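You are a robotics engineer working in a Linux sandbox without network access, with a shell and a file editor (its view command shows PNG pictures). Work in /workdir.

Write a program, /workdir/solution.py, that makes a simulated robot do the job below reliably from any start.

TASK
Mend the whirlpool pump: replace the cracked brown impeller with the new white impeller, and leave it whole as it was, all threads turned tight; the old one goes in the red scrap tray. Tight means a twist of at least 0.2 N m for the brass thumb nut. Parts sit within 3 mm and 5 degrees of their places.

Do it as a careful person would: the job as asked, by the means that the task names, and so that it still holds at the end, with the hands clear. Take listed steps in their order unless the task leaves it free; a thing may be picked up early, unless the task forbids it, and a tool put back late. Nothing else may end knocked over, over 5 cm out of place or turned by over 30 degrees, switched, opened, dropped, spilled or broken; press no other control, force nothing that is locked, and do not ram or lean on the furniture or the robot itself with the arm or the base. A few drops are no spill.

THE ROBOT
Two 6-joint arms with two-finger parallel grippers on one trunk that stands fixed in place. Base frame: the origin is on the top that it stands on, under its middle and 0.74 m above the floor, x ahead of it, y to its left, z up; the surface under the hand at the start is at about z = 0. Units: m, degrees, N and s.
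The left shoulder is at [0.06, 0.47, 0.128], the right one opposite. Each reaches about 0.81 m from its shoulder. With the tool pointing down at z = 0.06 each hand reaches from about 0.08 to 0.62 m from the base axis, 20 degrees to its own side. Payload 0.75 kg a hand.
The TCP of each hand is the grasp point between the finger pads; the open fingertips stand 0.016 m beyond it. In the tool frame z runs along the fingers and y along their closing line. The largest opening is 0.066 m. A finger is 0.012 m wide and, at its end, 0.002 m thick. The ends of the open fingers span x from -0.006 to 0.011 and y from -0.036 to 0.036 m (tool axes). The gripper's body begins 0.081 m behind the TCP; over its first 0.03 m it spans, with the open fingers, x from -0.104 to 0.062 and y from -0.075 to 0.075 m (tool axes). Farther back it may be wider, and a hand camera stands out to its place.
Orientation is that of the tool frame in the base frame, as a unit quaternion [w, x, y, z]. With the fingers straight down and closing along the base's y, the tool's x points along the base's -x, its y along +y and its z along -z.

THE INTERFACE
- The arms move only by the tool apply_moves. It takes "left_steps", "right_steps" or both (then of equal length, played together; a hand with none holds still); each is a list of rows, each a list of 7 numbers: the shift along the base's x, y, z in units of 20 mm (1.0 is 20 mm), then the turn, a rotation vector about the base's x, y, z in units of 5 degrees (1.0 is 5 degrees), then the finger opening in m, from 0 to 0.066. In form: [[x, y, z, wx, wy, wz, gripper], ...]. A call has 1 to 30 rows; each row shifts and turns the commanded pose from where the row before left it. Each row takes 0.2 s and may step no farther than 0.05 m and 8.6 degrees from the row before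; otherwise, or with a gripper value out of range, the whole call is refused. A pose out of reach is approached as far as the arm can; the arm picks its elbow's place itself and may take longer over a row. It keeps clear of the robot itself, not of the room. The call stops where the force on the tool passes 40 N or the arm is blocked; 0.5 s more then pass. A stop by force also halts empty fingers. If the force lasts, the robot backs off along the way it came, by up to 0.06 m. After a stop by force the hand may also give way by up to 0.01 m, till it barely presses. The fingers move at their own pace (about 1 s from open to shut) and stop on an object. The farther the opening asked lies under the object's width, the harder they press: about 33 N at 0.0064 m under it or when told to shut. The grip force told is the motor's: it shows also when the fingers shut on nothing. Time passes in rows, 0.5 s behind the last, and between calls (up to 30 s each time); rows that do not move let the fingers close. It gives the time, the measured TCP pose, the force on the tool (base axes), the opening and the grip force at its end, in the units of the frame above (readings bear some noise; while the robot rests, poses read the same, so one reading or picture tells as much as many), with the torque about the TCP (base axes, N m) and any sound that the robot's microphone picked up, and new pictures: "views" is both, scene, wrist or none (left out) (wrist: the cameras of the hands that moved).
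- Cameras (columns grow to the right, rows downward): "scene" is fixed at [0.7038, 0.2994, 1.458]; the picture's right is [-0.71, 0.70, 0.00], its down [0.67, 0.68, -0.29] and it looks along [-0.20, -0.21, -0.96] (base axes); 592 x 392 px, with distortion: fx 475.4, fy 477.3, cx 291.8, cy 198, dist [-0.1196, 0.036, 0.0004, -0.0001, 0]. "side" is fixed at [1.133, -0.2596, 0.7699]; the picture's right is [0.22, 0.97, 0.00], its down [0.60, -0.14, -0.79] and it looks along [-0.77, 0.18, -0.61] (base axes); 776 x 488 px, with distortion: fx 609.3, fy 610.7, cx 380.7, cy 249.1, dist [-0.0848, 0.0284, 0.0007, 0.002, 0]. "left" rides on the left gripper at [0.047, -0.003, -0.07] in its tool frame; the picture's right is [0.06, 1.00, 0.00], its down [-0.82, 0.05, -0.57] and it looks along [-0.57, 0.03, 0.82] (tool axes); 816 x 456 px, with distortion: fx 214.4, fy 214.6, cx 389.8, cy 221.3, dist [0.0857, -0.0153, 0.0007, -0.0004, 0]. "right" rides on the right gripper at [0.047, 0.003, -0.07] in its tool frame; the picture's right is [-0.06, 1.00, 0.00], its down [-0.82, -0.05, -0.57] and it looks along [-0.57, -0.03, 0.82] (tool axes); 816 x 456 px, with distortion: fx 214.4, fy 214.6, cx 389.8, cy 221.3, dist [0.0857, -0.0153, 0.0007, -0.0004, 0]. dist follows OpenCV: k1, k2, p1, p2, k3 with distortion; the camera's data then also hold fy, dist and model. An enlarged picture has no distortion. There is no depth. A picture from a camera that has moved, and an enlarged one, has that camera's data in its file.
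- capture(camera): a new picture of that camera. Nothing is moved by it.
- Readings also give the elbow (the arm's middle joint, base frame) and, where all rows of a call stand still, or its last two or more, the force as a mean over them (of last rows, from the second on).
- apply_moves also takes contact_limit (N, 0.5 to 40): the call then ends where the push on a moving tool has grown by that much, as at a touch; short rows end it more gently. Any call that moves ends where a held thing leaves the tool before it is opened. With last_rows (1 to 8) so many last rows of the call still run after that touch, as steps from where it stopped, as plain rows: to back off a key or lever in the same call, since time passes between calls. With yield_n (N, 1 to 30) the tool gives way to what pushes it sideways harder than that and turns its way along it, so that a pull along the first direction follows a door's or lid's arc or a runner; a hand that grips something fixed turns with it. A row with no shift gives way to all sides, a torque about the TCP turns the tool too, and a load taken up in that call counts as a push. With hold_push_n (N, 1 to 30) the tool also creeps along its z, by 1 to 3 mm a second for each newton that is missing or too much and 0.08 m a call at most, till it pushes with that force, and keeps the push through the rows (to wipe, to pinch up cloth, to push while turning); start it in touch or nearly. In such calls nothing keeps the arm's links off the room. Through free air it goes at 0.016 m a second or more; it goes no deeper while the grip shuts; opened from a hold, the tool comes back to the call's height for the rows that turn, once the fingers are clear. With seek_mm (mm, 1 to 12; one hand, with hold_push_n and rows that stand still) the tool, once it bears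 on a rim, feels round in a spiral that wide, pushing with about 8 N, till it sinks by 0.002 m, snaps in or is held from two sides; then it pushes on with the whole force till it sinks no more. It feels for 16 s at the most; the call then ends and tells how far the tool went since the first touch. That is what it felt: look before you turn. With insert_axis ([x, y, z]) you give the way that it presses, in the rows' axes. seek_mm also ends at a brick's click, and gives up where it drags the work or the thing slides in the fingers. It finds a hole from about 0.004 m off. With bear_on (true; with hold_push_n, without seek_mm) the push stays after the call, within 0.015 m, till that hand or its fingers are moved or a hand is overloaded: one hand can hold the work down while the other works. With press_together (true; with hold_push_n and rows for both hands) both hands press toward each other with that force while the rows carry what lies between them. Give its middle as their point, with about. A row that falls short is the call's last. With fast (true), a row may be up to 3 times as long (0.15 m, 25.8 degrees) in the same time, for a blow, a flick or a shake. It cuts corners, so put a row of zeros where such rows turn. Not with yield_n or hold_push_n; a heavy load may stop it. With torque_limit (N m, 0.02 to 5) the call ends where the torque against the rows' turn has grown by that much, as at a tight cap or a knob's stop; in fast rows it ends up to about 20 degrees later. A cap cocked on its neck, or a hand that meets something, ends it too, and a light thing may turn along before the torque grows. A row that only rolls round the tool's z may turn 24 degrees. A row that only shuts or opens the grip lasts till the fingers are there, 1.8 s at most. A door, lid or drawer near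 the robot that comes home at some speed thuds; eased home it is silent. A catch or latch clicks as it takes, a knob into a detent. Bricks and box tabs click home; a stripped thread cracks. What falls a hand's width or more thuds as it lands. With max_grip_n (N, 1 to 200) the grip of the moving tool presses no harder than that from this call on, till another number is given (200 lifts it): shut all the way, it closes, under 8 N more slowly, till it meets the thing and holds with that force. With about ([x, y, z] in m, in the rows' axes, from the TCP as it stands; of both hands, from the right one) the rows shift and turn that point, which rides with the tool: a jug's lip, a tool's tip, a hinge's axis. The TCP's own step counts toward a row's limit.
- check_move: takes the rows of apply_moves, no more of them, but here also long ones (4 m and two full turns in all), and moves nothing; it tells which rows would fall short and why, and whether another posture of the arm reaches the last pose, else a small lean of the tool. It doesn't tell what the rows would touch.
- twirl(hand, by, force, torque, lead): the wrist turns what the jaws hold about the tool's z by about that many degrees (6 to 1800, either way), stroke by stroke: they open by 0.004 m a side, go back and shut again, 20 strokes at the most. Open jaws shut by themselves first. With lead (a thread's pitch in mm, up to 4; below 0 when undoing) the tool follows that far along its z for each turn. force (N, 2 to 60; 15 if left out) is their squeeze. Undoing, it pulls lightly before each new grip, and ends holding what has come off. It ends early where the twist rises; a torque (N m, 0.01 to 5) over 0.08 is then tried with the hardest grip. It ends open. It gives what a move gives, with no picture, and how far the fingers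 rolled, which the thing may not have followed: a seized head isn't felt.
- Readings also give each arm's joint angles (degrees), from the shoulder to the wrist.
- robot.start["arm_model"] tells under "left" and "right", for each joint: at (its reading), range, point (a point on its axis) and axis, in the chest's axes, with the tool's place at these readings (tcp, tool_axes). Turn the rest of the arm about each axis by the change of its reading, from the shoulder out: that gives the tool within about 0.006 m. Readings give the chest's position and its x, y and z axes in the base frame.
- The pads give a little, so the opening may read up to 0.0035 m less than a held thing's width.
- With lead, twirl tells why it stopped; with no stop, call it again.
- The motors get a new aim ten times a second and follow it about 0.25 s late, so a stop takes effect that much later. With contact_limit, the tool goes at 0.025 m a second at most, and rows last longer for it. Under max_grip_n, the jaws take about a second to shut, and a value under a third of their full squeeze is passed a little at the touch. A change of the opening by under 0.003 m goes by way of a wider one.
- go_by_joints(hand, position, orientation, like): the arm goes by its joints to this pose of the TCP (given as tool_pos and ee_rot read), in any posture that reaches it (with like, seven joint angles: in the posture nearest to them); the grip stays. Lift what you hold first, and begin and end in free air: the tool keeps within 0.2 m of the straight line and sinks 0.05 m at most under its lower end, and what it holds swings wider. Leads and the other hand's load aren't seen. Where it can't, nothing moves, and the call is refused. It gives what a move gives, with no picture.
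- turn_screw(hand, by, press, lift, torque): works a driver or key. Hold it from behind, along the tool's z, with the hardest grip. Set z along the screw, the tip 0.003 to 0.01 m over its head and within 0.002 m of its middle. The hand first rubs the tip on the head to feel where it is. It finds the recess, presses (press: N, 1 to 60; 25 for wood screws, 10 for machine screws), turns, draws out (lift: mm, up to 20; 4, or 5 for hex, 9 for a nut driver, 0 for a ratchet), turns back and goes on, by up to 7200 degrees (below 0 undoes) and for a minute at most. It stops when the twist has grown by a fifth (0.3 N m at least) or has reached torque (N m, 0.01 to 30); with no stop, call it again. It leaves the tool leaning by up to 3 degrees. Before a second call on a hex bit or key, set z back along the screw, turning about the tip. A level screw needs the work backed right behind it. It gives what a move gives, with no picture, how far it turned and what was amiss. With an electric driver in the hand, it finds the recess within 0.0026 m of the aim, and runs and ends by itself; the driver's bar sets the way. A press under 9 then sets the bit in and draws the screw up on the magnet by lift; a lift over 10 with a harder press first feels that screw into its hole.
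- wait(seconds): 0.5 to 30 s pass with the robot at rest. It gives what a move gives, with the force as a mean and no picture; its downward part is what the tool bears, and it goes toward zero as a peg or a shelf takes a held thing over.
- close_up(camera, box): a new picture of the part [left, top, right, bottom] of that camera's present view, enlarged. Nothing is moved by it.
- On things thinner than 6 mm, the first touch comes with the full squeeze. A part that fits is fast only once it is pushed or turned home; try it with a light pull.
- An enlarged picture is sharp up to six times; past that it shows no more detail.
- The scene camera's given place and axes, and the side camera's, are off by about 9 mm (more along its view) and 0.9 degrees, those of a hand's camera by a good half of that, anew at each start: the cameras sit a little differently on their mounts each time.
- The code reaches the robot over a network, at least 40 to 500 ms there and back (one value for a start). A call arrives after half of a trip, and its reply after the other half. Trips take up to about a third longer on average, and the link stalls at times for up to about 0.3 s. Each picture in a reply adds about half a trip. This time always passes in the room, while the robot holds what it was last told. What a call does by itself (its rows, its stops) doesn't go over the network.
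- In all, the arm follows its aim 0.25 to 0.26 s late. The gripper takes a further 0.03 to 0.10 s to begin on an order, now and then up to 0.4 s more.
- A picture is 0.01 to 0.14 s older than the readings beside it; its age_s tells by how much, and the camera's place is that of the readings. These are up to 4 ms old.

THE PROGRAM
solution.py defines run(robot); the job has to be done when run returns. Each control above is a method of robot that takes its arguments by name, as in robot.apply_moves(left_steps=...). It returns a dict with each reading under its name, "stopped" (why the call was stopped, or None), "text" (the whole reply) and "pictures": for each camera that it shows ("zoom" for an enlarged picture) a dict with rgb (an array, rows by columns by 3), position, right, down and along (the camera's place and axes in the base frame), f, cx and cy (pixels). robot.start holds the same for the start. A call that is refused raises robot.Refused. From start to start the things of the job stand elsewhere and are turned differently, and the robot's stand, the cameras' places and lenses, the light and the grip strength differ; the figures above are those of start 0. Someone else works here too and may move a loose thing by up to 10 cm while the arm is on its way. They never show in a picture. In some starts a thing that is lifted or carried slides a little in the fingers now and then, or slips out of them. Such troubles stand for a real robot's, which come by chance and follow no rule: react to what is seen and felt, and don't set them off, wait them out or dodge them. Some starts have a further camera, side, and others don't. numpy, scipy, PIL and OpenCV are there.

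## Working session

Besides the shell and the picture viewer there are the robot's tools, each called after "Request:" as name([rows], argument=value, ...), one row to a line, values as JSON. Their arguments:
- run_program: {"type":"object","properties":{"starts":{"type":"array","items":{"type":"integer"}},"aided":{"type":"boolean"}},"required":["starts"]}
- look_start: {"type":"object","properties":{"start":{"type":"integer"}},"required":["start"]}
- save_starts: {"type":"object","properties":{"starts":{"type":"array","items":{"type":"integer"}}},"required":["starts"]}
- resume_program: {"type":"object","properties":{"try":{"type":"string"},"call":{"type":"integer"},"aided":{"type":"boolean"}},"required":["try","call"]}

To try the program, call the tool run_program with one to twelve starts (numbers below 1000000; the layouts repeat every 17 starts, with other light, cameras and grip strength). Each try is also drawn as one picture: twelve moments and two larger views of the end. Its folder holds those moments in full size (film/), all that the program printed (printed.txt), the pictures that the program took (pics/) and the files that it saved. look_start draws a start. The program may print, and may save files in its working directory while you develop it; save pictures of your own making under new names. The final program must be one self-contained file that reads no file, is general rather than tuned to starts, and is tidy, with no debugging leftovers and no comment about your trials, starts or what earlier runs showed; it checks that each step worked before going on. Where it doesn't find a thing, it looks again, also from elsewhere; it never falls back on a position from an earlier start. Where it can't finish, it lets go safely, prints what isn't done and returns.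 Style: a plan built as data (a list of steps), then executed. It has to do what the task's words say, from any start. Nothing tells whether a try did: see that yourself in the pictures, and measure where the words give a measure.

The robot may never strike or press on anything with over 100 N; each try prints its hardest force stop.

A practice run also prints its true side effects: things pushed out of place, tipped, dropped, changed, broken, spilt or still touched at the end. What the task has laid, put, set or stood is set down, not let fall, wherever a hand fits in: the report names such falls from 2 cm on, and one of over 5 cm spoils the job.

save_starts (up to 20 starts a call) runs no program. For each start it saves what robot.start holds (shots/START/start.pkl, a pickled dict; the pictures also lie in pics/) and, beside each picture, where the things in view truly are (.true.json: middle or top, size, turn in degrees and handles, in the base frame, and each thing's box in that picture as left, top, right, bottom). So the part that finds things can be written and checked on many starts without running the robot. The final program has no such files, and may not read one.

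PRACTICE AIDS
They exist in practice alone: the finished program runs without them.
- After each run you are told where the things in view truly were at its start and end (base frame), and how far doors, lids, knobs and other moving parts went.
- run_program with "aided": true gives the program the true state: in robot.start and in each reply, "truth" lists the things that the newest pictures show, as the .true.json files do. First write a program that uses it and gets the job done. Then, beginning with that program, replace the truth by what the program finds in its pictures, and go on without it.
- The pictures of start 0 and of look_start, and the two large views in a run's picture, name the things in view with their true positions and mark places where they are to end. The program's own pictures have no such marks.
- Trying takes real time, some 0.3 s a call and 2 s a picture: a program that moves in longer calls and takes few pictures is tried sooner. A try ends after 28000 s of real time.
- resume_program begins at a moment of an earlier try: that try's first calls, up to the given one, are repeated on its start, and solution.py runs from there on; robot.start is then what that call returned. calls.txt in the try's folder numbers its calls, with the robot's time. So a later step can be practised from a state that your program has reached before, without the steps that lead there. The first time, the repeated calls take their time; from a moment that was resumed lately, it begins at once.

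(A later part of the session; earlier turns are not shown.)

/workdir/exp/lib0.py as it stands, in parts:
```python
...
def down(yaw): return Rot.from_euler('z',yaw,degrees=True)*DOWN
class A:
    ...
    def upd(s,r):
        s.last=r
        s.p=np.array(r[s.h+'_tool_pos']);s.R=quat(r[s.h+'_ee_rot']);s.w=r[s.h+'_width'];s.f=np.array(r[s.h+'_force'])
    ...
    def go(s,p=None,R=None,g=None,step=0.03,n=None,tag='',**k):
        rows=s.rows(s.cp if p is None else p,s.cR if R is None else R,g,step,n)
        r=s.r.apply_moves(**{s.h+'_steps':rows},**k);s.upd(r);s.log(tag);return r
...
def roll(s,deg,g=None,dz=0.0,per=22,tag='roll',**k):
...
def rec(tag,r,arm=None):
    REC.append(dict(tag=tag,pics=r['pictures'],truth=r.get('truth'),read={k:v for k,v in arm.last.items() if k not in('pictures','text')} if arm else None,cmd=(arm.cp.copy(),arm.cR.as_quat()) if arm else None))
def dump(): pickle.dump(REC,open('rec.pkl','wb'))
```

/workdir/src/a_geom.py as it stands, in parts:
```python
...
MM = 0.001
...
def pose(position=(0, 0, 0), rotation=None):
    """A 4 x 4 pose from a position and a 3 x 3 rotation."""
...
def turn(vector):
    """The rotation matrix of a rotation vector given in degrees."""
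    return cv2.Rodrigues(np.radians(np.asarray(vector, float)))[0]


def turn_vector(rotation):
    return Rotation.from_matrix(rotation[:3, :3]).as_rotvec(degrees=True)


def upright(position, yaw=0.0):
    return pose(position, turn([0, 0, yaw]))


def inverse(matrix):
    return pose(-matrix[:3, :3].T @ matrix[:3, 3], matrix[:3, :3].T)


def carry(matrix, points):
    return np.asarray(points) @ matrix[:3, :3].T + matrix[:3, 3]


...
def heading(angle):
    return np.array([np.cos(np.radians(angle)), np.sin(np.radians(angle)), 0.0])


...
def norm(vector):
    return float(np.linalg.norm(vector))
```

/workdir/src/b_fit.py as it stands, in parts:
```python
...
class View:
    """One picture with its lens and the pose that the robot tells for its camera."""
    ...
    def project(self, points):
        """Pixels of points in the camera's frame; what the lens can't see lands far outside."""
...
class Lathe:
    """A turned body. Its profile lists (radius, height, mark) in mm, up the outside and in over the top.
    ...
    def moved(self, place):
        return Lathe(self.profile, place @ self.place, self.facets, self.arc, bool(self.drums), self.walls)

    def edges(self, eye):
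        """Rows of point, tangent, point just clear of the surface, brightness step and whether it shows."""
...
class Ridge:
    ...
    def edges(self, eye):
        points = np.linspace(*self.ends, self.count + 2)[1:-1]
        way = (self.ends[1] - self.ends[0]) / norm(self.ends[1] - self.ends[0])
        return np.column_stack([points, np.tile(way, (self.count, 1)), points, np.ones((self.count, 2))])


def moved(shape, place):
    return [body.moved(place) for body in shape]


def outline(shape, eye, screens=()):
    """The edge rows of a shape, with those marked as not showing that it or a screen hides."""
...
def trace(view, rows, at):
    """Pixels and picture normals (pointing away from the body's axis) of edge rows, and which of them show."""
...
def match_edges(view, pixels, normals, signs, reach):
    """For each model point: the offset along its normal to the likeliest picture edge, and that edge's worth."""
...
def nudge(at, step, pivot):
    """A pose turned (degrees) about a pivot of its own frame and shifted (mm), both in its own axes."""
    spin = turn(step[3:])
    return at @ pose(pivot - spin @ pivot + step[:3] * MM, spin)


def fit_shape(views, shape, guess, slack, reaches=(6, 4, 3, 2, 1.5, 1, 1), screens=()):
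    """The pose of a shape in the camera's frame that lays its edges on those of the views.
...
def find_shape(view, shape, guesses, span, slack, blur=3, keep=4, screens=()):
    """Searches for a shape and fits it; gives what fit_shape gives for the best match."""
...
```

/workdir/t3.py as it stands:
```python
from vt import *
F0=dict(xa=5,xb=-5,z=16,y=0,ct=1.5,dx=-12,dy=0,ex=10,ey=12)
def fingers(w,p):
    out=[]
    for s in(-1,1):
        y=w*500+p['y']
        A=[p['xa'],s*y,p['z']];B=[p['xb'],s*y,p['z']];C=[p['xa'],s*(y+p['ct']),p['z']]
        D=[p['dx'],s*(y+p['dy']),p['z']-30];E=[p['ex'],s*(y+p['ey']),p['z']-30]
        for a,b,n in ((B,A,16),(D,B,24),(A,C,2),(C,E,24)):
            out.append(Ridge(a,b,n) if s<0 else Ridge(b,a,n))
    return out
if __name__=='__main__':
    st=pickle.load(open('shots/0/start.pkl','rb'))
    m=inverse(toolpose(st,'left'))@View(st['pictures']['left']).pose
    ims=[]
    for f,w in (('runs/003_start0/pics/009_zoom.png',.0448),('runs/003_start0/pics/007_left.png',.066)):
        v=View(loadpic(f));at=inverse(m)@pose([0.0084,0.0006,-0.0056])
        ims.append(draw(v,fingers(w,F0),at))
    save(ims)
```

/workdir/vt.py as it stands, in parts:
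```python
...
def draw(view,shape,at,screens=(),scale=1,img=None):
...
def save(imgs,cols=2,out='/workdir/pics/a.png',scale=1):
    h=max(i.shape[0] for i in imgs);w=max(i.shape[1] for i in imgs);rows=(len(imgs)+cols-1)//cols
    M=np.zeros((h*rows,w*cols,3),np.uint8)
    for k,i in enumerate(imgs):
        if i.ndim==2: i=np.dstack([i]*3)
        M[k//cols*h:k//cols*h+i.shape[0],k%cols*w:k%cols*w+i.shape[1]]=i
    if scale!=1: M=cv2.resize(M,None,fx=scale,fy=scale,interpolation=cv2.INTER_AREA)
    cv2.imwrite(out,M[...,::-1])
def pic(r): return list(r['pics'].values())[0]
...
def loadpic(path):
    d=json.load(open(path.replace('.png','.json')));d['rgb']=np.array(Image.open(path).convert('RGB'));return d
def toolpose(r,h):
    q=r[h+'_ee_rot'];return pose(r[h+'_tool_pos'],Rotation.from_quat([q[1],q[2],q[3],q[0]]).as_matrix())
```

View /workdir/pics/a.png

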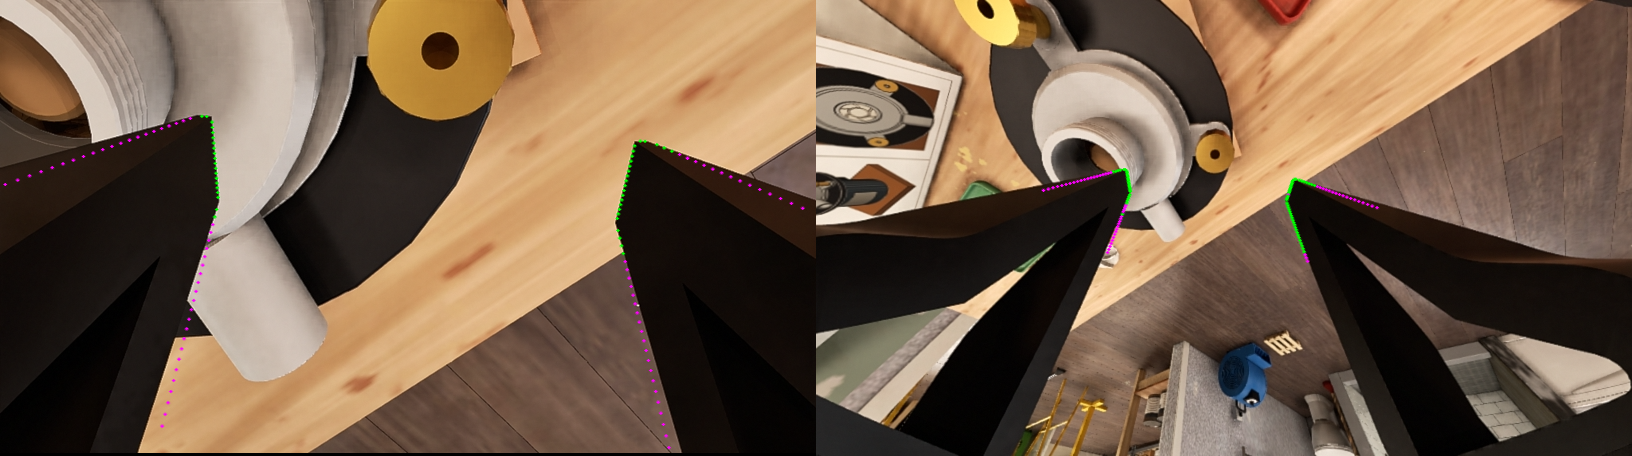

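```bash
cd /workdir; cat >> vt.py <<'E'
def bundle(groups,P,free,reaches=(6,4,3,2,1.5,1,1),psig=3.0):
    """groups: dicts(items=[(view,fn)],at,slack[,guess]); returns P"""
    P=dict(P);P00=dict(P);ng=len(groups);nf=len(free)
    for g in groups: g.setdefault('guess',g['at']);g['st']=g.get('st',None)
    for reach in reaches:
        H=np.zeros((6*ng+nf,)*2);b=np.zeros(6*ng+nf);tot=[]
        for k,g in enumerate(groups):
            at=g['at'];eye=inverse(at)[:3,3];idx=list(range(6*k,6*k+6))+list(range(6*ng,6*ng+nf));sc=[]
            piv=np.mean([x.middle for x in g['items'][0][1](P)],0)
            for v,fn in g['items']:
                rows=outline(fn(P),eye,g.get('screens',()));px,nm,seen=trace(v,rows,at)
                if seen.sum()<5: continue
                px,nm=px[seen],nm[seen];gap,w=match_edges(v,px,nm,rows[seen,9],reach)
                J=[np.sum((v.project(carry(nudge(at,0.01*e,piv),rows[seen,:3]))-px)*nm,1)/0.01 for e in np.eye(6)]
                for f in free:
                    r2=np.vstack([x.edges(eye) for x in fn({**P,f:P[f]+0.001})])
                    J.append(np.sum((v.project(carry(at,r2[seen,:3]))-px)*nm,1)/0.001 if len(r2)==len(rows) else np.zeros(len(px)))
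                J=np.column_stack(J);W=0.15*w/reach**2/(1+(gap/reach)**2)**2
                H[np.ix_(idx,idx)]+=J.T@(W[:,None]*J);b[idx]+=J.T@(W*gap)
                sc.append(np.minimum(w/.35,1)*np.exp(-.5*(gap/reach)**2))
            g['share']=np.concatenate(sc).mean() if sc else 0;g['piv']=piv
            d=inverse(g['guess'])@at;st=np.r_[(carry(d,piv)-piv)/MM,turn_vector(d)];g['st']=st
            s=np.array(g['slack'],float)**-2;i6=idx[:6];H[i6,i6]+=s;b[i6]-=s*st
        for j,f in enumerate(free): H[6*ng+j,6*ng+j]+=psig**-2;b[6*ng+j]-=(P[f]-P00[f])*psig**-2
        x=np.linalg.solve(H,b)
        for k,g in enumerate(groups): g['at']=nudge(g['at'],x[6*k:6*k+6],g['piv'])
        for j,f in enumerate(free): P[f]+=x[6*ng+j]
    sd=np.sqrt(np.diag(np.linalg.inv(H)))[6*ng:]
    print(' '.join(f'{f}={P[f]:.2f}({s:.2f})' for f,s in zip(free,sd)))
    return P
E
cat > t4.py <<'E'
from t3 import *
F0.update(dx=-11,ex=11.3,ey=12)
G=[]
for s in range(17):
  st=pickle.load(open(f'shots/{s}/start.pkl','rb'))
  for h in('left','right'):
    v=View(st['pictures'][h]);g=inverse(v.pose)@toolpose(st,h);w=st[h+'_width']
    at,sh,n=find_shape(v,fingers(w,F0),[g@pose([0,0,z*MM]) for z in(-8,-4,0,4,8)],0.012,np.array([5,5,5,.4,.4,.4]),blur=2,keep=2)
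    items=[(v,lambda p,w=w:fingers(w,p))]
    if s==0 and h=='left':
        for f,ww in(('009_zoom',.0448),('012_zoom',.0257),('008_left',.0448),('010_left',.0257)):
            items.append((View(loadpic(f'runs/003_start0/pics/{f}.png')),lambda p,w=ww:fingers(w,p)))
    G.append(dict(items=items,at=at,guess=g,slack=[3,3,3,.35,.35,.35],s=s,h=h))
P=bundle(G,F0,['xb','y','ct','dx','dy','ex','ey'],reaches=(4,3,2,1.5,1,1,1))
for g in G: print(g['s'],g['h'],round(g['share'],2),g['st'].round(2))
S=np.array([g['st'] for g in G]);print(S.mean(0),S.std(0),S[::2].mean(0),S[1::2].mean(0))
E
time python3 t4.py
```

```text
xb=-4.23(0.23) y=0.43(0.12) ct=3.52(0.57) dx=-13.27(0.57) dy=2.09(0.28) ex=12.31(0.34) ey=12.66(0.93)
0 left 0.83 [ 6.81  0.64 -3.86  0.    0.05  0.05]
0 right 0.38 [ 8.91 -4.61  0.1   0.02  0.02  0.01]
1 left 0.9 [10.47  3.36 -3.36 -0.03  0.05 -0.05]
1 right 0.82 [ 1.21  1.95 -5.    0.11 -0.01 -0.12]
2 left 0.89 [ 3.04  3.87  6.54 -0.01 -0.01 -0.03]
2 right 0.93 [-5.1  -0.61  6.11 -0.05 -0.01  0.05]
3 left 0.38 [ 0.38 -5.52 -0.62 -0.05 -0.01  0.12]
3 right 0.95 [ 3.87 -1.68 -7.22  0.07 -0.04 -0.09]
4 left 0.97 [ 5.8   0.14 -6.26 -0.07 -0.01  0.11]
4 right 0.97 [-2.07 -0.24  0.48  0.12 -0.03 -0.16]
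5 left 0.36 [-2.35  0.51 -0.55 -0.   -0.01 -0.01]
5 right 0.72 [ 6.37  2.66 -0.6  -0.11 -0.02  0.2 ]
6 left 0.81 [ 9.25  1.09  1.37 -0.07 -0.01  0.04]
6 right 0.94 [ 7.97  3.84  5.97 -0.04  0.05 -0.03]
7 left 0.95 [ 4.12 -2.04 -2.76 -0.07 -0.01  0.05]
7 right 0.96 [ 1.98  0.75 -4.08  0.12  0.   -0.18]
8 left 0.97 [ 4.11 -0.3   1.87 -0.04 -0.01  0.09]
8 right 0.97 [-0.1  -0.29 -1.4  -0.07 -0.04  0.11]
9 left 0.95 [ 0.97  1.15  0.55  0.03  0.03 -0.09]
9 right 0.51 [ 3.11  0.71  0.14  0.03 -0.01 -0.  ]
10 left 0.92 [-1.43  2.02  3.15 -0.04  0.01  0.05]
10 right 0.48 [-4.83 -1.6   0.31 -0.09  0.03  0.16]
11 left 0.97 [ 1.07  1.52  6.51 -0.1   0.    0.17]
11 right 0.9 [ 4.96 -1.15  0.13  0.05  0.01 -0.05]
12 left 0.92 [-5.02 -5.02  2.68 -0.03 -0.    0.08]
12 right 0.97 [ 0.34  4.77 -1.43 -0.   -0.02 -0.1 ]
13 left 0.96 [ 0.07  3.18  3.71  0.09  0.02 -0.21]
13 right 0.89 [ 3.39 -5.71  4.09  0.09  0.04 -0.06]
14 left 0.49 [10.69  0.14 -2.21  0.1  -0.02 -0.28]
14 right 0.9 [ 8.39 -1.3   0.1   0.07  0.08 -0.07]
15 left 0.95 [-0.73 -3.58  1.55 -0.1  -0.    0.21]
15 right 0.98 [ 1.56  0.06  5.23 -0.06  0.04  0.1 ]
16 left 0.93 [ 3.45 -1.09  0.45 -0.08 -0.01  0.15]
16 right 0.95 [ 0.41  1.2  -1.11 -0.01 -0.01 -0.01]
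[ 2.678 -0.034  0.311 -0.006  0.004  0.006] [4.245 2.621 3.5   0.07  0.027 0.118] [ 2.982  0.004  0.516 -0.027  0.003  0.026] [ 2.374 -0.073  0.106  0.014  0.005 -0.014]
real	0m21.651s
user	0m16.348s
sys	0m5.555s
```

```bash
cd /workdir; cat >> t4.py <<'E'
ims=[]
for g in G:
    if g['share']<0.6:
        v,fn=g['items'][0];ims.append(draw(v,fn(P),g['at'],scale=2)[260:600,440:1150])
v,fn=G[0]['items'][1];ims.append(draw(v,fn(P),G[0]['at']))
save(ims,3,scale=0.8)
E
python3 t4.py >/dev/null
```

```text
(no output)
```

View /workdir/pics/a.png

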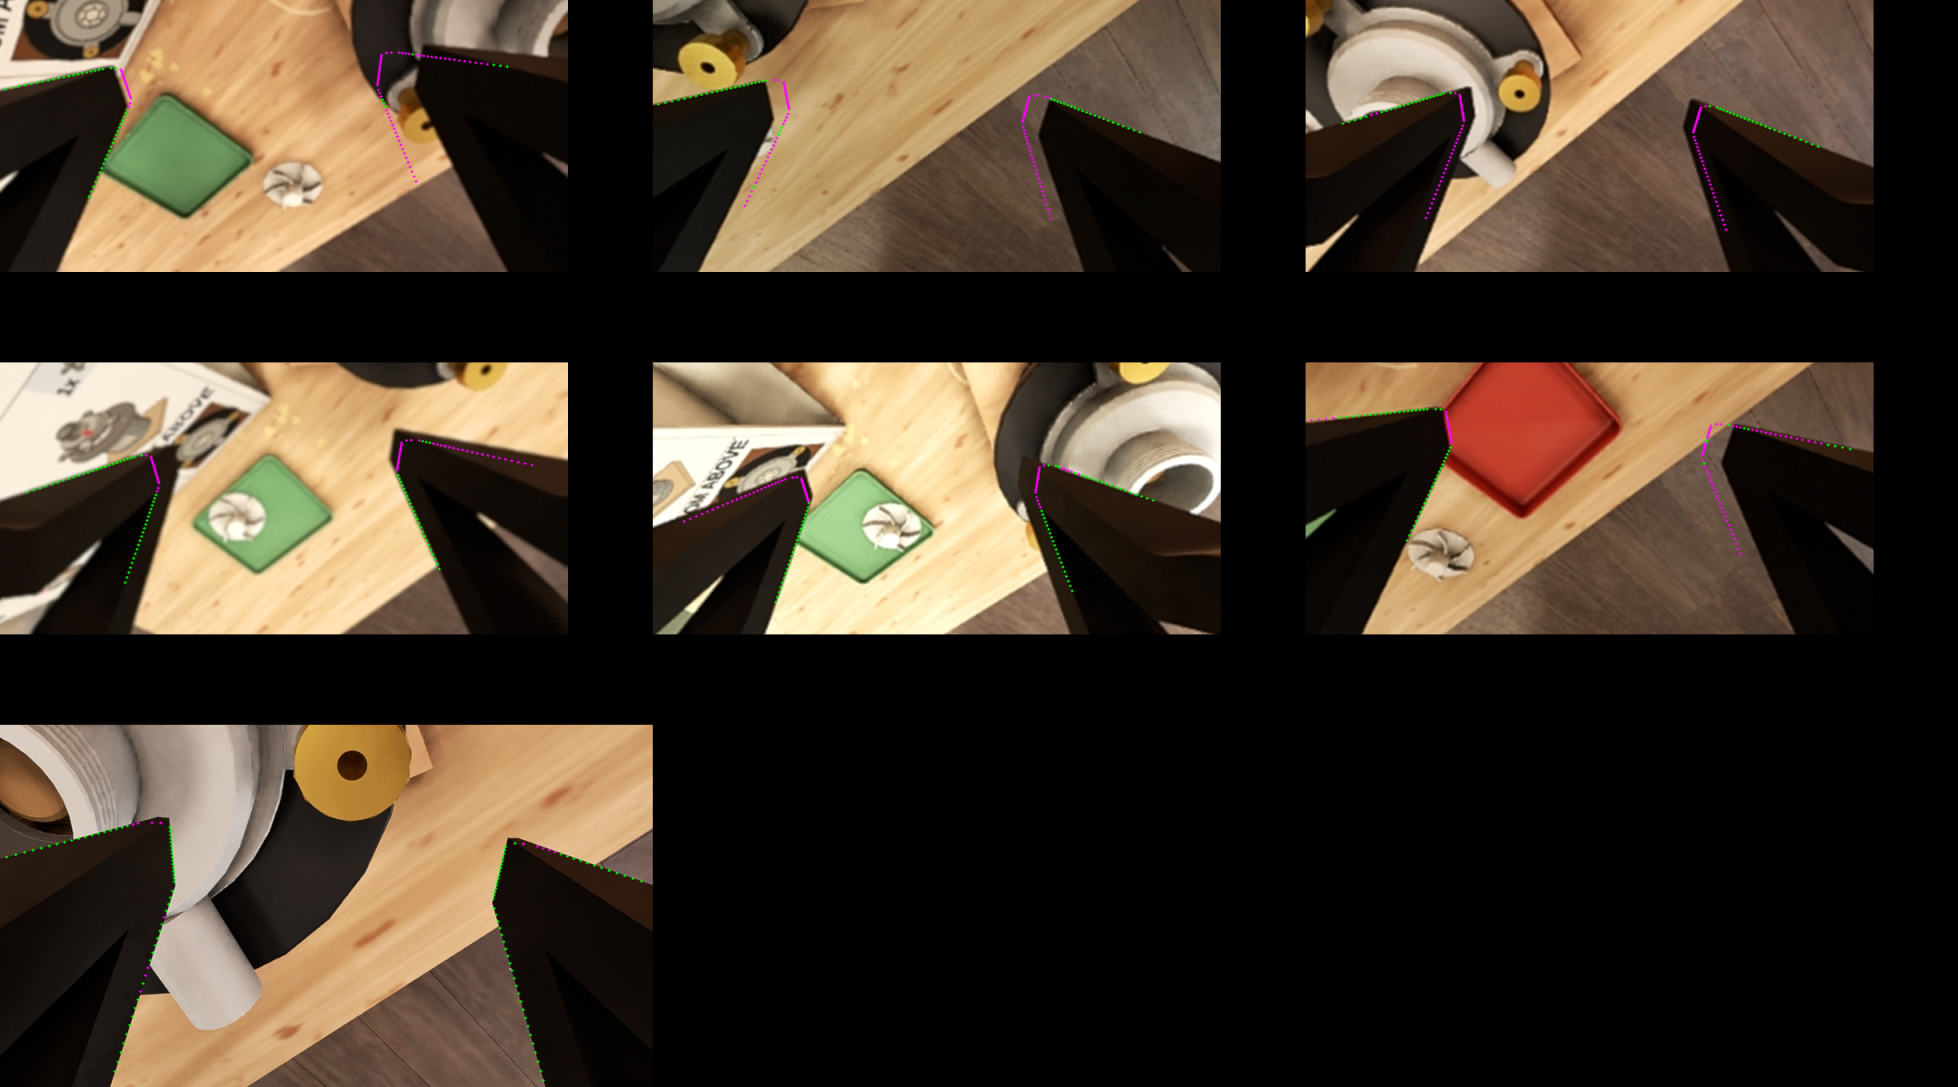

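```bash
cd /workdir; python3 - <<'E'
s=open('t4.py').read()
s=s.replace("F0.update(dx=-11,ex=11.3,ey=12)","F0.update(xa=7.5,xb=-2.3,y=0.3,dx=-10.7,dy=2,ex=14.8,ey=13.5,ct=1.5)")
s=s.replace("for z in(-8,-4,0,4,8)],0.012","for z in range(-12,13,2)],0.014").replace("keep=2","keep=5").replace("'ct',","")
s=s.replace("for g in G: print(g['s'],g['h'],round(g['share'],2),g['st'].round(2))","print([round(float(g['share']),2) for g in G])")
s=s[:s.index("ims=[]")]
open('t4.py','w').write(s)
E
time python3 t4.py
cat > t5.py <<'E'
from t3 import *
FP=dict(xa=7.5,xb=-2.3,z=16,y=0.3,dx=-10.7,dy=2,ex=14.8,ey=13.5,ct=1.5)
def hide(v,at,w):
    for s in(-1,1):
        y=w*500
        pts=np.array([[-2.3,y,16],[7.5,y,16],[7.5,y+2,16],[17,y+18,-25],[30,y+40,-50],[0,y+60,-60],[-19,y+3,-50]],float)*[1,s,1]*MM
        pts=np.vstack([np.linspace(a,b,8) for a,b in zip(pts,np.roll(pts,-1,0))])
        px=np.clip(v.project(carry(at,pts)),-20000,20000).astype(np.int32)
        cv2.fillPoly(v.hidden,[px],1);cv2.polylines(v.hidden,[px],True,1,int(3+v.focal[0]*0.02))
P0=dict(fr=94,fz0=127,fc=1,cr=60,cz=140,br=54,bz=160,tr=50,tz=165,ir=25,ic=1,iir=20,er=12,nr=13,nz=24,sr=7.5,hr=3.2,orr=12.5,oz=152,oy=93,oir=9,sR=78,nt=38,it=199,ez=141,a1=-20,a2=200)
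def nut(p): return [Lathe([(p['sr'],0,'e'),(p['sr'],p['nz'],'x'),(p['nr'],p['nz'],'o'),(p['nr'],p['nt'],'o'),(p['hr'],p['nt'],'e+')])]
def model(p,F=24):
    st=[upright(heading(a)*p['sR']*MM,a) for a in(90,p['a1'],p['a2'])]
    s=[Lathe([(p['fr'],p['fz0'],'o+'),(p['fr'],135-p['fc'],'o+'),(p['fr']-p['fc'],135,'o+')],facets=F)]
    s+=[Lathe([(p['cr'],135,'e-'),(p['cr'],p['cz'],'o-'),(p['br'],p['cz'],'x'),(p['br'],p['bz'],'o'),(p['tr'],p['tz'],'o'),(p['ir'],p['tz'],'x'),(p['ir'],p['it']-p['ic'],'o'),(p['ir']-p['ic'],p['it'],'o'),(p['iir'],p['it'],'e+')],facets=32)]
    s+=[Lathe([(p['er'],135,'o'),(p['er'],p['ez'],'o')],t,arc=115) for t in st]
    s+=[Lathe([(p['orr'],54,'x'),(p['orr'],p['oy'],'o'),(p['oir'],p['oy'],'e+')],pose([0,0,p['oz']*MM],turn([90,0,0])))]
    for t in st: s+=moved(nut(p),t@pose([0,0,0.141]))
    return s
def groups():
    R=pickle.load(open('runs/006_start0/rec.pkl','rb'))
    W=upright([0.295,0.034,0],119);S=model(P0);G=[]
    for i in [0,3]+list(range(6,26,2)):
        vs=[View(pic(R[i])),View(pic(R[i+1]))]
        if i>5:
            t=inverse(vs[0].pose)@toolpose(R[i]['read'],'left')@pose([.0048,.0006,-.0042])
            for v in vs: hide(v,t,0.066)
        at,sh,n=find_shape(vs[0],S,[inverse(vs[0].pose)@W@pose([0,0,z]) for z in(-.01,0,.01)],0.03,np.array([10,10,10,3,3,3.]))
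        at,sh,n=fit_shape(vs,S,at,np.array([10,10,10,3,3,3.]))
        G.append(dict(items=[(v,model) for v in vs],at=at,slack=[20,20,20,5,5,5],i=i))
    return G
if __name__=='__main__':
    G=groups();pickle.dump([g['at'] for g in G],open('g0.pkl','wb'))
    P=bundle(G,P0,[k for k in P0 if k not in('fr',)],reaches=(6,5,4,3,3,2,2,1.5,1,1))
    print([round(float(g['share']),2) for g in G])
    save([draw(G[k]['items'][j][0],model(P),G[k]['at']) for k,j in((0,1),(1,0),(3,1),(3,0))])
E
time python3 t5.py
```

```text
xb=-2.34(0.15) y=0.31(0.11) dx=-11.86(0.52) dy=2.33(0.25) ex=13.99(0.31) ey=13.29(0.97)
[0.88, 0.43, 0.96, 0.81, 0.86, 0.67, 0.35, 0.96, 0.97, 0.98, 0.38, 0.71, 0.84, 0.97, 0.96, 0.98, 0.98, 0.98, 0.95, 0.48, 0.93, 0.43, 0.98, 0.92, 0.93, 0.99, 0.97, 0.92, 0.57, 0.94, 0.96, 0.99, 0.92, 0.96]
[ 1.086  0.138 -0.08  -0.002  0.002  0.   ] [4.231 2.48  3.46  0.074 0.042 0.131] [ 1.337  0.01   0.101 -0.02   0.002  0.034] [ 0.836  0.265 -0.261  0.015  0.002 -0.033]
fz0=126.25(0.74) fc=0.08(0.74) cr=60.32(0.08) cz=141.56(0.74) br=53.18(0.07) bz=160.00(0.70) tr=49.64(0.93) tz=164.26(1.08) ir=25.03(0.07) ic=0.35(0.13) iir=20.00(3.00) er=13.15(0.06) nr=13.13(0.03) nz=24.63(0.67) sr=7.39(0.08) hr=3.14(0.04) orr=13.59(0.07) oz=150.87(0.69) oy=92.14(0.12) oir=9.04(0.19) sR=78.41(0.07) nt=38.38(0.68) it=199.56(0.68) ez=140.75(0.67) a1=-19.96(0.06) a2=199.97(0.07)
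[0.83, 0.82, 0.8, 0.79, 0.81, 0.79, 0.87, 0.86, 0.87, 0.85, 0.85, 0.8]
real	0m30.532s
user	0m25.560s
sys	0m5.306s

real	1m59.232s
user	2m15.017s
sys	0m1.830s
```

View /workdir/pics/a.png

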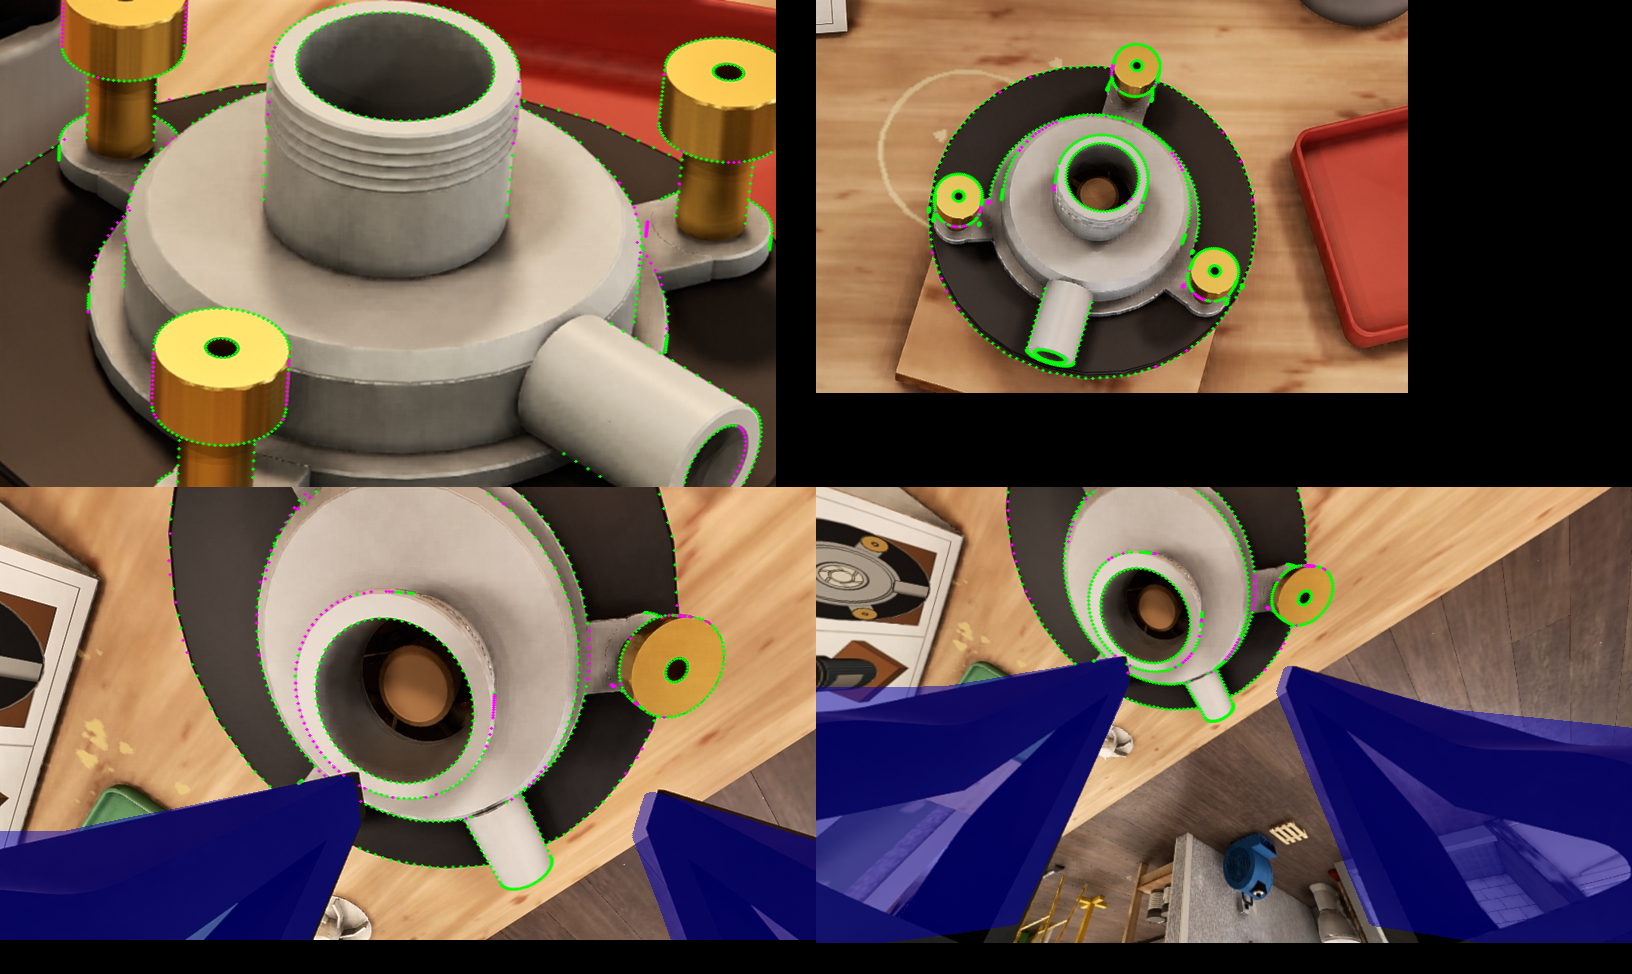

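```bash
cd /workdir; export OMP_NUM_THREADS=1; sed -i 's/slack=\[3,3,3,/slack=[12,12,12,/; s/reaches=(4,3,2,1.5,1,1,1)/reaches=(2,1.5,1,1,1)/' t4.py; echo "print(S[:2].round(2),S.min(0),S.max(0)); v=np.array([-.57,0,.82]);print('along',(S[:,:3]@v).mean(),(S[:,:3]@v).std(),'across',(S[:,:3]@[.82,0,.57]).mean(),(S[:,:3]@[.82,0,.57]).std())" >> t4.py; python3 t4.py
cat > t6.py <<'E'
from vt import *
R=pickle.load(open('runs/006_start0/rec.pkl','rb'));A=pickle.load(open('g0.pkl','rb'))
W=upright([0.295,0.034,0],119)
for at,i in zip(A[2:],range(6,26,2)):
    v=View(pic(R[i]));T=toolpose(R[i]['read'],'left')
    true=W@inverse(at)@inverse(v.pose)@T@pose([.0043,.0006,-.0039])
    print(R[i]['read']['left_joint angles'],((true[:3,3]-T[:3,3])*1000).round(1),turn_vector(true@inverse(T)).round(1),((inverse(T)@v.pose)[:3,3]*1000).round(1))
E
python3 t6.py
```

```text
xb=-2.31(0.14) y=0.19(0.11) dx=-12.45(0.46) dy=2.63(0.23) ex=13.74(0.30) ey=14.07(0.96)
[0.89, 0.94, 0.96, 0.85, 0.91, 0.99, 0.98, 0.97, 0.97, 0.98, 0.98, 0.69, 0.84, 0.97, 0.96, 0.98, 0.98, 0.99, 0.96, 0.83, 0.93, 0.96, 0.99, 0.93, 0.94, 0.99, 0.98, 0.93, 0.99, 0.94, 0.96, 1.0, 0.92, 0.96]
[ 1.217  0.162 -0.372  0.004  0.001 -0.01 ] [4.947 2.605 5.721 0.08  0.047 0.139] [ 1.624  0.161 -0.663 -0.027  0.002  0.059] [ 0.81   0.163 -0.081  0.035 -0.001 -0.079]
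[[  5.44   0.64  -4.76   0.1    0.22   0.13]
 [ 11.94  -0.04 -12.76   0.11   0.04  -0.34]] [ -9.376  -5.724 -12.764  -0.134  -0.049  -0.339] [11.943  4.772 10.502  0.173  0.223  0.266]
along -0.9986317895363332 6.7707832153488665 across 0.7861567944871029 3.34855745147325
[57.8, 38.6, 0.0, 14.8, -0.1, 126.0, 57.5] [-3.5 -3.6  1.5] [-1.6 -0.6  0.6] [ 46.8  -3.5 -71.5]
[57.7, 27.8, 0.0, 48.0, -0.1, 105.7, 57.5] [-3.6 -3.4  0.6] [-1.9 -0.3  1. ] [ 47.6  -2.4 -68.5]
[59.1, 9.2, 0.0, 78.4, -1.1, 94.2, 148.7] [-4.3 -3.2  0.8] [-2.   0.1  0.7] [ 47.7  -2.8 -71. ]
[59.1, 8.5, 0.0, 79.2, -0.9, 93.1, 104.1] [-3.6 -3.8  0.2] [-1.7  0.5  1.2] [ 47.6  -3.  -69.9]
[58.4, 8.3, 0.0, 79.5, 0.6, 92.8, 13.5] [-4.4 -4.7 -0.1] [-2.1 -0.3  1.3] [ 47.   -3.1 -70.4]
[58.2, 8.3, 0.0, 79.4, 1.0, 93.9, -31.7] [-5.  -4.2  0.2] [-2.5  0.1  1.3] [ 46.8  -2.3 -70.9]
[58.2, 8.4, 0.0, 78.6, 0.7, 94.7, -76.6] [-4.7 -3.7 -0.1] [-2.7  0.5  1.2] [ 47.   -2.3 -70.7]
[58.4, 8.8, 0.0, 78.1, 0.0, 95.3, -121.3] [-4.4 -3.  -0.4] [-2.5  0.7  1.2] [ 47.1  -1.7 -70.5]
[61.7, 18.2, 0.0, 58.8, 1.0, 103.8, -28.3] [-4.8 -3.6 -0. ] [-2.6  0.2  1.1] [ 46.5  -3.  -70.8]
[68.2, 22.0, 0.0, 53.0, 0.6, 106.8, -91.3] [-5.5 -3.1 -0. ] [-2.5  0.7  1.1] [ 47.3  -2.3 -70.8]
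```

```bash
cd /workdir; cat exp/lib0.py > solution.py; cat >> solution.py <<'E'
def run(robot):
    L=A(robot,'left');R=A(robot,'right')
    u=np.array([0.22,-0.22,0]);u=u/np.linalg.norm(u);t=np.cross([0,0,1],u);B=np.array([u,t,[0,0,1]])
    def log(tag=''):
        if tag: print(tag.ljust(8),L.last['time_s'],'cmd',(B@(L.cp-P)*1000).round(1),'pos',(B@(L.p-P)*1000).round(1),'err',(B@(L.p-L.cp)*1000).round(1),'F',(B@L.f).round(0),'rot',(B@(L.R*L.cR.inv()).as_rotvec(degrees=True)).round(1))
    L.log=log
    def wait(n,s=0.5):
        for i in range(n): L.upd(robot.wait(seconds=s));log(' wait')
    P=np.array([0.36,0.17,0.2])
    L.go(P+[0,0,0.04],down(-45),tag='go');wait(2)
    L.go(P,tag='down');wait(3);wait(1,5)
    for i in range(3): L.go(tag='zero')
    L.go(P+[0,0,0.04],tag='up');wait(2);wait(1,5)
    for i in range(2): L.go(tag='zero')
    L.go(P,tag='down');wait(1)
    for i in range(3): L.go(L.cp+[0,0,-0.001],tag='-1')
    for i in range(6): L.go(L.cp+[0,0,0.001],tag='+1')
    L.go(P+[0,0,0.04],tag='up');L.go(P,tag='down',n=10);wait(1)
    for i in range(3): L.go(L.cp+u*0.001,tag='r+1')
    for i in range(3): L.go(L.cp+t*0.002,tag='t+2')
    for i in range(5): L.go(L.cp-t*0.002,tag='t-2')
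    L.go(P+[0,0,0.04],tag='up');L.go(P,tag='down',n=10);wait(1)
E
```

```text
(no output)
```

Request:
run_program(starts=[0])

```text
start 0: the program ran to its end; ended at 72 s after 45 calls; force stops 0; side effects: none; picture: runs/007_start0/film.png
truly, at the start (base frame, m): pump motor middle [0.295, 0.034, 0.081], turned 119.0 degrees; pump cover middle [0.295, 0.034, 0.167], turned 119.0 degrees; new white impeller middle [0.561, -0.096, 0.016], turned -178.0 degrees; brass thumb nut middle [0.227, -0.004, 0.16], turned 119.0 degrees; brass thumb nut middle [0.354, -0.017, 0.16], turned 119.0 degrees; brass thumb nut middle [0.283, 0.111, 0.16], turned 119.0 degrees; cracked brown impeller middle [0.295, 0.034, 0.155], turned 119.0 degrees; red scrap tray middle [0.098, 0.16, 0.015], turned 150.0 degrees; pump leaflet middle [0.378, -0.398, 0.133], turned 140.0 degrees; green spares tray middle [0.516, -0.248, 0.007], turned 135.0 degrees
truly, at the end (base frame, m): pump motor middle [0.295, 0.034, 0.081], turned 119.0 degrees; pump cover middle [0.295, 0.034, 0.167], turned 119.0 degrees; new white impeller middle [0.561, -0.096, 0.016], turned -178.0 degrees; brass thumb nut middle [0.227, -0.004, 0.16], turned 119.0 degrees; brass thumb nut middle [0.354, -0.017, 0.16], turned 119.0 degrees; brass thumb nut middle [0.283, 0.111, 0.16], turned 119.0 degrees; cracked brown impeller middle [0.295, 0.034, 0.155], turned 119.0 degrees; red scrap tray middle [0.098, 0.16, 0.015], turned 150.0 degrees; pump leaflet middle [0.378, -0.398, 0.133], turned 140.0 degrees; green spares tray middle [0.516, -0.248, 0.007], turned 135.0 degrees
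.6 cmd [ 0.  0. -2.] pos [-0.4  0.4 -1.5] err [-0.4  0.4  0.5] F [4. 1. 2.] rot [-1.   0.4  0.2]
+1       41.8 cmd [ 0.  0. -1.] pos [-0.6  0.4 -1.6] err [-0.6  0.4 -0.6] F [-0. -1.  1.] rot [-1.1  0.5  0.2]
+1       42.9 cmd [0. 0. 0.] pos [-1.3  0.4 -1.6] err [-1.3  0.4 -1.6] F [-1.  1. -2.] rot [-1.   0.6  0.2]
+1       44.1 cmd [0. 0. 1.] pos [-1.9  0.4 -1.5] err [-1.9  0.4 -2.5] F [-6. -1. -4.] rot [-1.   0.8  0.2]
+1       45.4 cmd [0. 0. 2.] pos [-2.1  0.5 -1.4] err [-2.1  0.5 -3.4] F [-5.  0. -5.] rot [-1.1  1.1  0.2]
+1       46.6 cmd [0. 0. 3.] pos [-2.2  0.4 -0.2] err [-2.2  0.4 -3.2] F [-9.  0. -6.] rot [-1.1  1.1  0.2]
up       48.0 cmd [ 0.  0. 40.] pos [-2.7  0.3 36.9] err [-2.7  0.3 -3.1] F [-11.   0.  -7.] rot [-1.   0.8  0.1]
down     50.9 cmd [0. 0. 0.] pos [-0.8  0.4  0.5] err [-0.8  0.4  0.5] F [ 8. -0.  5.] rot [-0.9  0.5  0.2]
 wait    52.3 cmd [0. 0. 0.] pos [-0.9  0.4  0.2] err [-0.9  0.4  0.2] F [ 7. -0.  4.] rot [-0.9  0.5  0.2]
r+1      53.6 cmd [1. 0. 0.] pos [-0.9  0.4  0.1] err [-1.9  0.4  0.1] F [ 1. -1.  1.] rot [-1.   0.6  0.2]
r+1      54.9 cmd [2. 0. 0.] pos [-0.9  0.4  0. ] err [-2.9  0.4  0. ] F [-6. -1. -1.] rot [-1.   0.6  0.2]
r+1      56.0 cmd [3. 0. 0.] pos [-0.6  0.4 -0.2] err [-3.6  0.4 -0.2] F [-12.  -1.  -4.] rot [-1.   0.6  0.2]
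t+2      57.2 cmd [3. 2. 0.] pos [-0.4  1.3  0.2] err [-3.4 -0.7  0.2] F [-13.  -1.  -6.] rot [-1.   0.6  0.1]
t+2      58.3 cmd [3. 4. 0.] pos [-0.2  3.   0.3] err [-3.2 -1.   0.3] F [-13.   0.  -4.] rot [-1.   0.6  0.1]
t+2      59.5 cmd [3. 6. 0.] pos [ 0.1  5.2 -0.1] err [-2.9 -0.8 -0.1] F [-5. -0. -1.] rot [-1.   0.6  0.1]
t-2      60.7 cmd [3. 4. 0.] pos [ 0.1  5.2 -0.1] err [-2.9  1.2 -0.1] F [-6.  0. -1.] rot [-1.   0.6  0.1]
t-2      61.9 cmd [3. 2. 0.] pos [-0.1  3.7  0.2] err [-3.1  1.7  0.2] F [-9.  1. -4.] rot [-1.   0.6  0.2]
t-2      63.1 cmd [3. 0. 0.] pos [0.  2.1 0.1] err [-3.   2.1  0.1] F [-6.  0. -1.] rot [-1.   0.6  0.2]
t-2      64.3 cmd [ 3. -2.  0.] pos [ 0.1 -0.4  0.2] err [-2.9  1.6  0.2] F [-6.  0. -1.] rot [-1.   0.6  0.2]
t-2      65.5 cmd [ 3. -4.  0.] pos [ 0.2 -1.6  0.3] err [-2.8  2.4  0.3] F [-6.  1. -0.] rot [-0.9  0.5  0.2]
up       66.9 cmd [ 0.  0. 40.] pos [-2.1 -0.9 35.9] err [-2.1 -0.9 -4.1] F [-10.  -0.  -5.] rot [-1.   0.8  0.1]
down     69.9 cmd [0. 0. 0.] pos [-0.3 -0.4 -0.7] err [-0.3 -0.4 -0.7] F [10. -1.  4.] rot [-1.   0.7  0.1]
 wait    71.3 cmd [0. 0. 0.] pos [-0.8 -0.4 -1.7] err [-0.8 -0.4 -1.7] F [10. -0.  4.] rot [-1.   0.8  0.1]
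```

```bash
cd /workdir; d=$(ls -d runs/* | tail -1); head -26 $d/printed.txt
```

```text
go       2.3 cmd [ 0.  0. 40.] pos [-1.3  0.6 45.2] err [-1.3  0.6  5.2] F [2. 0. 5.] rot [-0.8 -0.1  0.3]
 wait    3.8 cmd [ 0.  0. 40.] pos [-1.2  0.4 44.7] err [-1.2  0.4  4.7] F [ 2. -1.  5.] rot [-0.8  0.1  0.2]
 wait    5.3 cmd [ 0.  0. 40.] pos [-1.3  0.4 44.2] err [-1.3  0.4  4.2] F [ 1. -1.  4.] rot [-0.9  0.   0.2]
down     6.6 cmd [0. 0. 0.] pos [-0.7  0.4  2.3] err [-0.7  0.4  2.3] F [ 7. -0.  5.] rot [-0.9  0.4  0.3]
 wait    8.0 cmd [0. 0. 0.] pos [-0.8  0.4  1.2] err [-0.8  0.4  1.2] F [6. 0. 5.] rot [-0.9  0.4  0.3]
 wait    9.4 cmd [0. 0. 0.] pos [-1.   0.4  1. ] err [-1.   0.4  1. ] F [ 6. -1.  5.] rot [-0.9  0.5  0.3]
 wait    10.9 cmd [0. 0. 0.] pos [-1.1  0.4  0.8] err [-1.1  0.4  0.8] F [ 5. -0.  4.] rot [-0.9  0.5  0.2]
 wait    16.9 cmd [0. 0. 0.] pos [-1.5  0.4  0.2] err [-1.5  0.4  0.2] F [3. 0. 2.] rot [-0.9  0.6  0.2]
zero     18.1 cmd [0. 0. 0.] pos [-1.5  0.4  0.1] err [-1.5  0.4  0.1] F [ 3. -0.  3.] rot [-0.9  0.6  0.2]
zero     19.4 cmd [0. 0. 0.] pos [-1.6  0.3  0. ] err [-1.6  0.3  0. ] F [3. 0. 1.] rot [-0.9  0.6  0.2]
zero     20.6 cmd [0. 0. 0.] pos [-1.6  0.3 -0.1] err [-1.6  0.3 -0.1] F [2. 0. 1.] rot [-0.9  0.6  0.2]
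up       21.9 cmd [ 0.  0. 40.] pos [-3.   0.  38.4] err [-3.   0.  -1.6] F [-12.  -1.  -7.] rot [-0.9  0.7  0.1]
 wait    23.4 cmd [ 0.  0. 40.] pos [-3.   0.3 39.6] err [-3.   0.3 -0.4] F [-12.  -1.  -6.] rot [-0.9  0.7  0.1]
 wait    24.9 cmd [ 0.  0. 40.] pos [-2.8  0.3 39.8] err [-2.8  0.3 -0.2] F [-10.  -1.  -6.] rot [-0.9  0.6  0.1]
 wait    30.8 cmd [ 0.  0. 40.] pos [-2.2  0.1 40.3] err [-2.2  0.1  0.3] F [-7. -1. -4.] rot [-0.9  0.6  0.1]
zero     31.9 cmd [ 0.  0. 40.] pos [-2.1  0.1 40.3] err [-2.1  0.1  0.3] F [-7. -0. -2.] rot [-0.9  0.5  0.1]
zero     33.1 cmd [ 0.  0. 40.] pos [-2.1  0.1 40.4] err [-2.1  0.1  0.4] F [-6.  0. -4.] rot [-0.9  0.5  0.1]
down     34.4 cmd [0. 0. 0.] pos [-0.3  0.3  2.3] err [-0.3  0.3  2.3] F [ 8. -0.  4.] rot [-0.9  0.5  0.2]
 wait    35.8 cmd [0. 0. 0.] pos [-0.6  0.3  1.6] err [-0.6  0.3  1.6] F [ 7. -1.  4.] rot [-1.1  0.5  0.2]
-1       37.0 cmd [ 0.  0. -1.] pos [-0.4  0.5  1. ] err [-0.4  0.5  2. ] F [7. 0. 5.] rot [-1.   0.4  0.2]
-1       38.2 cmd [ 0.  0. -2.] pos [-0.4  0.4 -0.4] err [-0.4  0.4  1.6] F [7. 0. 6.] rot [-1.   0.4  0.2]
-1       39.4 cmd [ 0.  0. -3.] pos [-0.3  0.4 -1.3] err [-0.3  0.4  1.7] F [7. 0. 6.] rot [-1.   0.4  0.2]
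+1       40.6 cmd [ 0.  0. -2.] pos [-0.4  0.4 -1.5] err [-0.4  0.4  0.5] F [4. 1. 2.] rot [-1.   0.4  0.2]
+1       41.8 cmd [ 0.  0. -1.] pos [-0.6  0.4 -1.6] err [-0.6  0.4 -0.6] F [-0. -1.  1.] rot [-1.1  0.5  0.2]
+1       42.9 cmd [0. 0. 0.] pos [-1.3  0.4 -1.6] err [-1.3  0.4 -1.6] F [-1.  1. -2.] rot [-1.   0.6  0.2]
+1       44.1 cmd [0. 0. 1.] pos [-1.9  0.4 -1.5] err [-1.9  0.4 -2.5] F [-6. -1. -4.] rot [-1.   0.8  0.2]
```

```bash
cd /workdir; cat > exp/kin.py <<'E'
class Chain:
    def __init__(self, model, chest):
        keep = [i for i, axis in enumerate(model["axis"]) if norm(axis) > 0.5]
        self.keep = keep
        self.rest = np.array(model["at"])[keep]
        self.limits = np.array(model["range"])[keep]
        self.points = carry(chest, np.array(model["point"])[keep])
        self.axes = np.array(model["axis"])[keep] @ chest[:3, :3].T
        self.axes /= np.linalg.norm(self.axes, axis=1)[:, None]
        self.tool = chest @ pose(model["tcp"], Rotation.from_matrix(np.array(model["tool_axes"]).T).as_matrix())
    def forward(self, angles):
        total, columns = np.eye(4), []
        for point, axis, change in zip(self.points, self.axes, angles - self.rest):
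            columns.append((carry(total, point), total[:3, :3] @ axis))
            spin = turn(axis * change)
            total = total @ pose(point - spin @ point, spin)
        tool = total @ self.tool
        return tool, np.array([[*np.radians(np.cross(a, tool[:3, 3] - p)), *a] for p, a in columns]).T
    def solve(self, target, q):
        q=np.array(q,float)
        for _ in range(30):
            t,J=self.forward(q)
            e=np.r_[target[:3,3]-t[:3,3],turn_vector(target@inverse(t))]
            d=np.linalg.solve(J,e);q+=d*min(1,20/np.abs(d).max())
            if np.abs(d).max()<1e-3: break
        return q
def chain(st,h): return Chain(st['arm_model'][h],pose(st['chest position'],np.array(st['chest axes']).T))
E
cat src/a_geom.py exp/kin.py exp/lib0.py > solution.py; cat >> solution.py <<'E'
def run(robot):
    L=A(robot,'left');C=chain(robot.start,'left');rng=np.random.default_rng(0);LOG=[]
    def q(): return np.array(L.last['left_joint angles'])[C.keep]
    def log(tag=''):
        qc=C.solve(pose(L.cp,L.cR.as_matrix()),q());t,J=C.forward(q())
        tau=np.degrees(J[:3].T@L.f)+J[3:].T@np.array(L.last['left_wrist_torque'])
        print(tag.ljust(6),L.last['time_s'],'dq',(q()-qc).round(2),'tau',tau.round(1),'err',((L.p-L.cp)*1000).round(1),'fk',((t[:3,3]-L.p)*1000).round(1))
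    L.log=log
    def dither(amp,seq):
        T0=pose(L.cp,L.cR.as_matrix());q0=C.solve(T0,q());rows=[]
        for k in seq:
            T=C.forward(q0+amp*k)[0] if k else T0
            rows+=L.rows(T[:3,3],Rot.from_matrix(T[:3,:3]),n=1)
        L.upd(robot.apply_moves(left_steps=rows));log(' dith')
    P=np.array([0.36,0.17,0.2]) 
    L.go(P+[0,0,0.04],down(-45),tag='go')
    amp=np.array([0.35,0.9,1.0,1.2,0.9,0.6])
    for i in range(9):
        d=rng.normal(size=3)*0.015;w=rng.normal(size=3)*3
        L.go(P+d,Rot.from_rotvec(w,degrees=True)*down(-45))
        L.go(P,down(-45),tag='back')
        if i%3==0: dither(amp,[1,1,-.85,-.85,.7,.7,-.55,-.55,.4,.4,-.25,-.25,0])
        if i%3==1: dither(amp,[1.5,-1.35,1.2,-1.05,.9,-.75,.6,-.45,.3,0])
        if i%3==2: dither(amp,[1.3,1.3,-1.2,-1.2,1.1,1.1,-1,-1,.9,.9,-.8,-.8,.7,.7,-.6,-.6,.5,.5,-.4,-.4,.3,.3,-.2,-.2,0])
E
```

```text
(no output)
```

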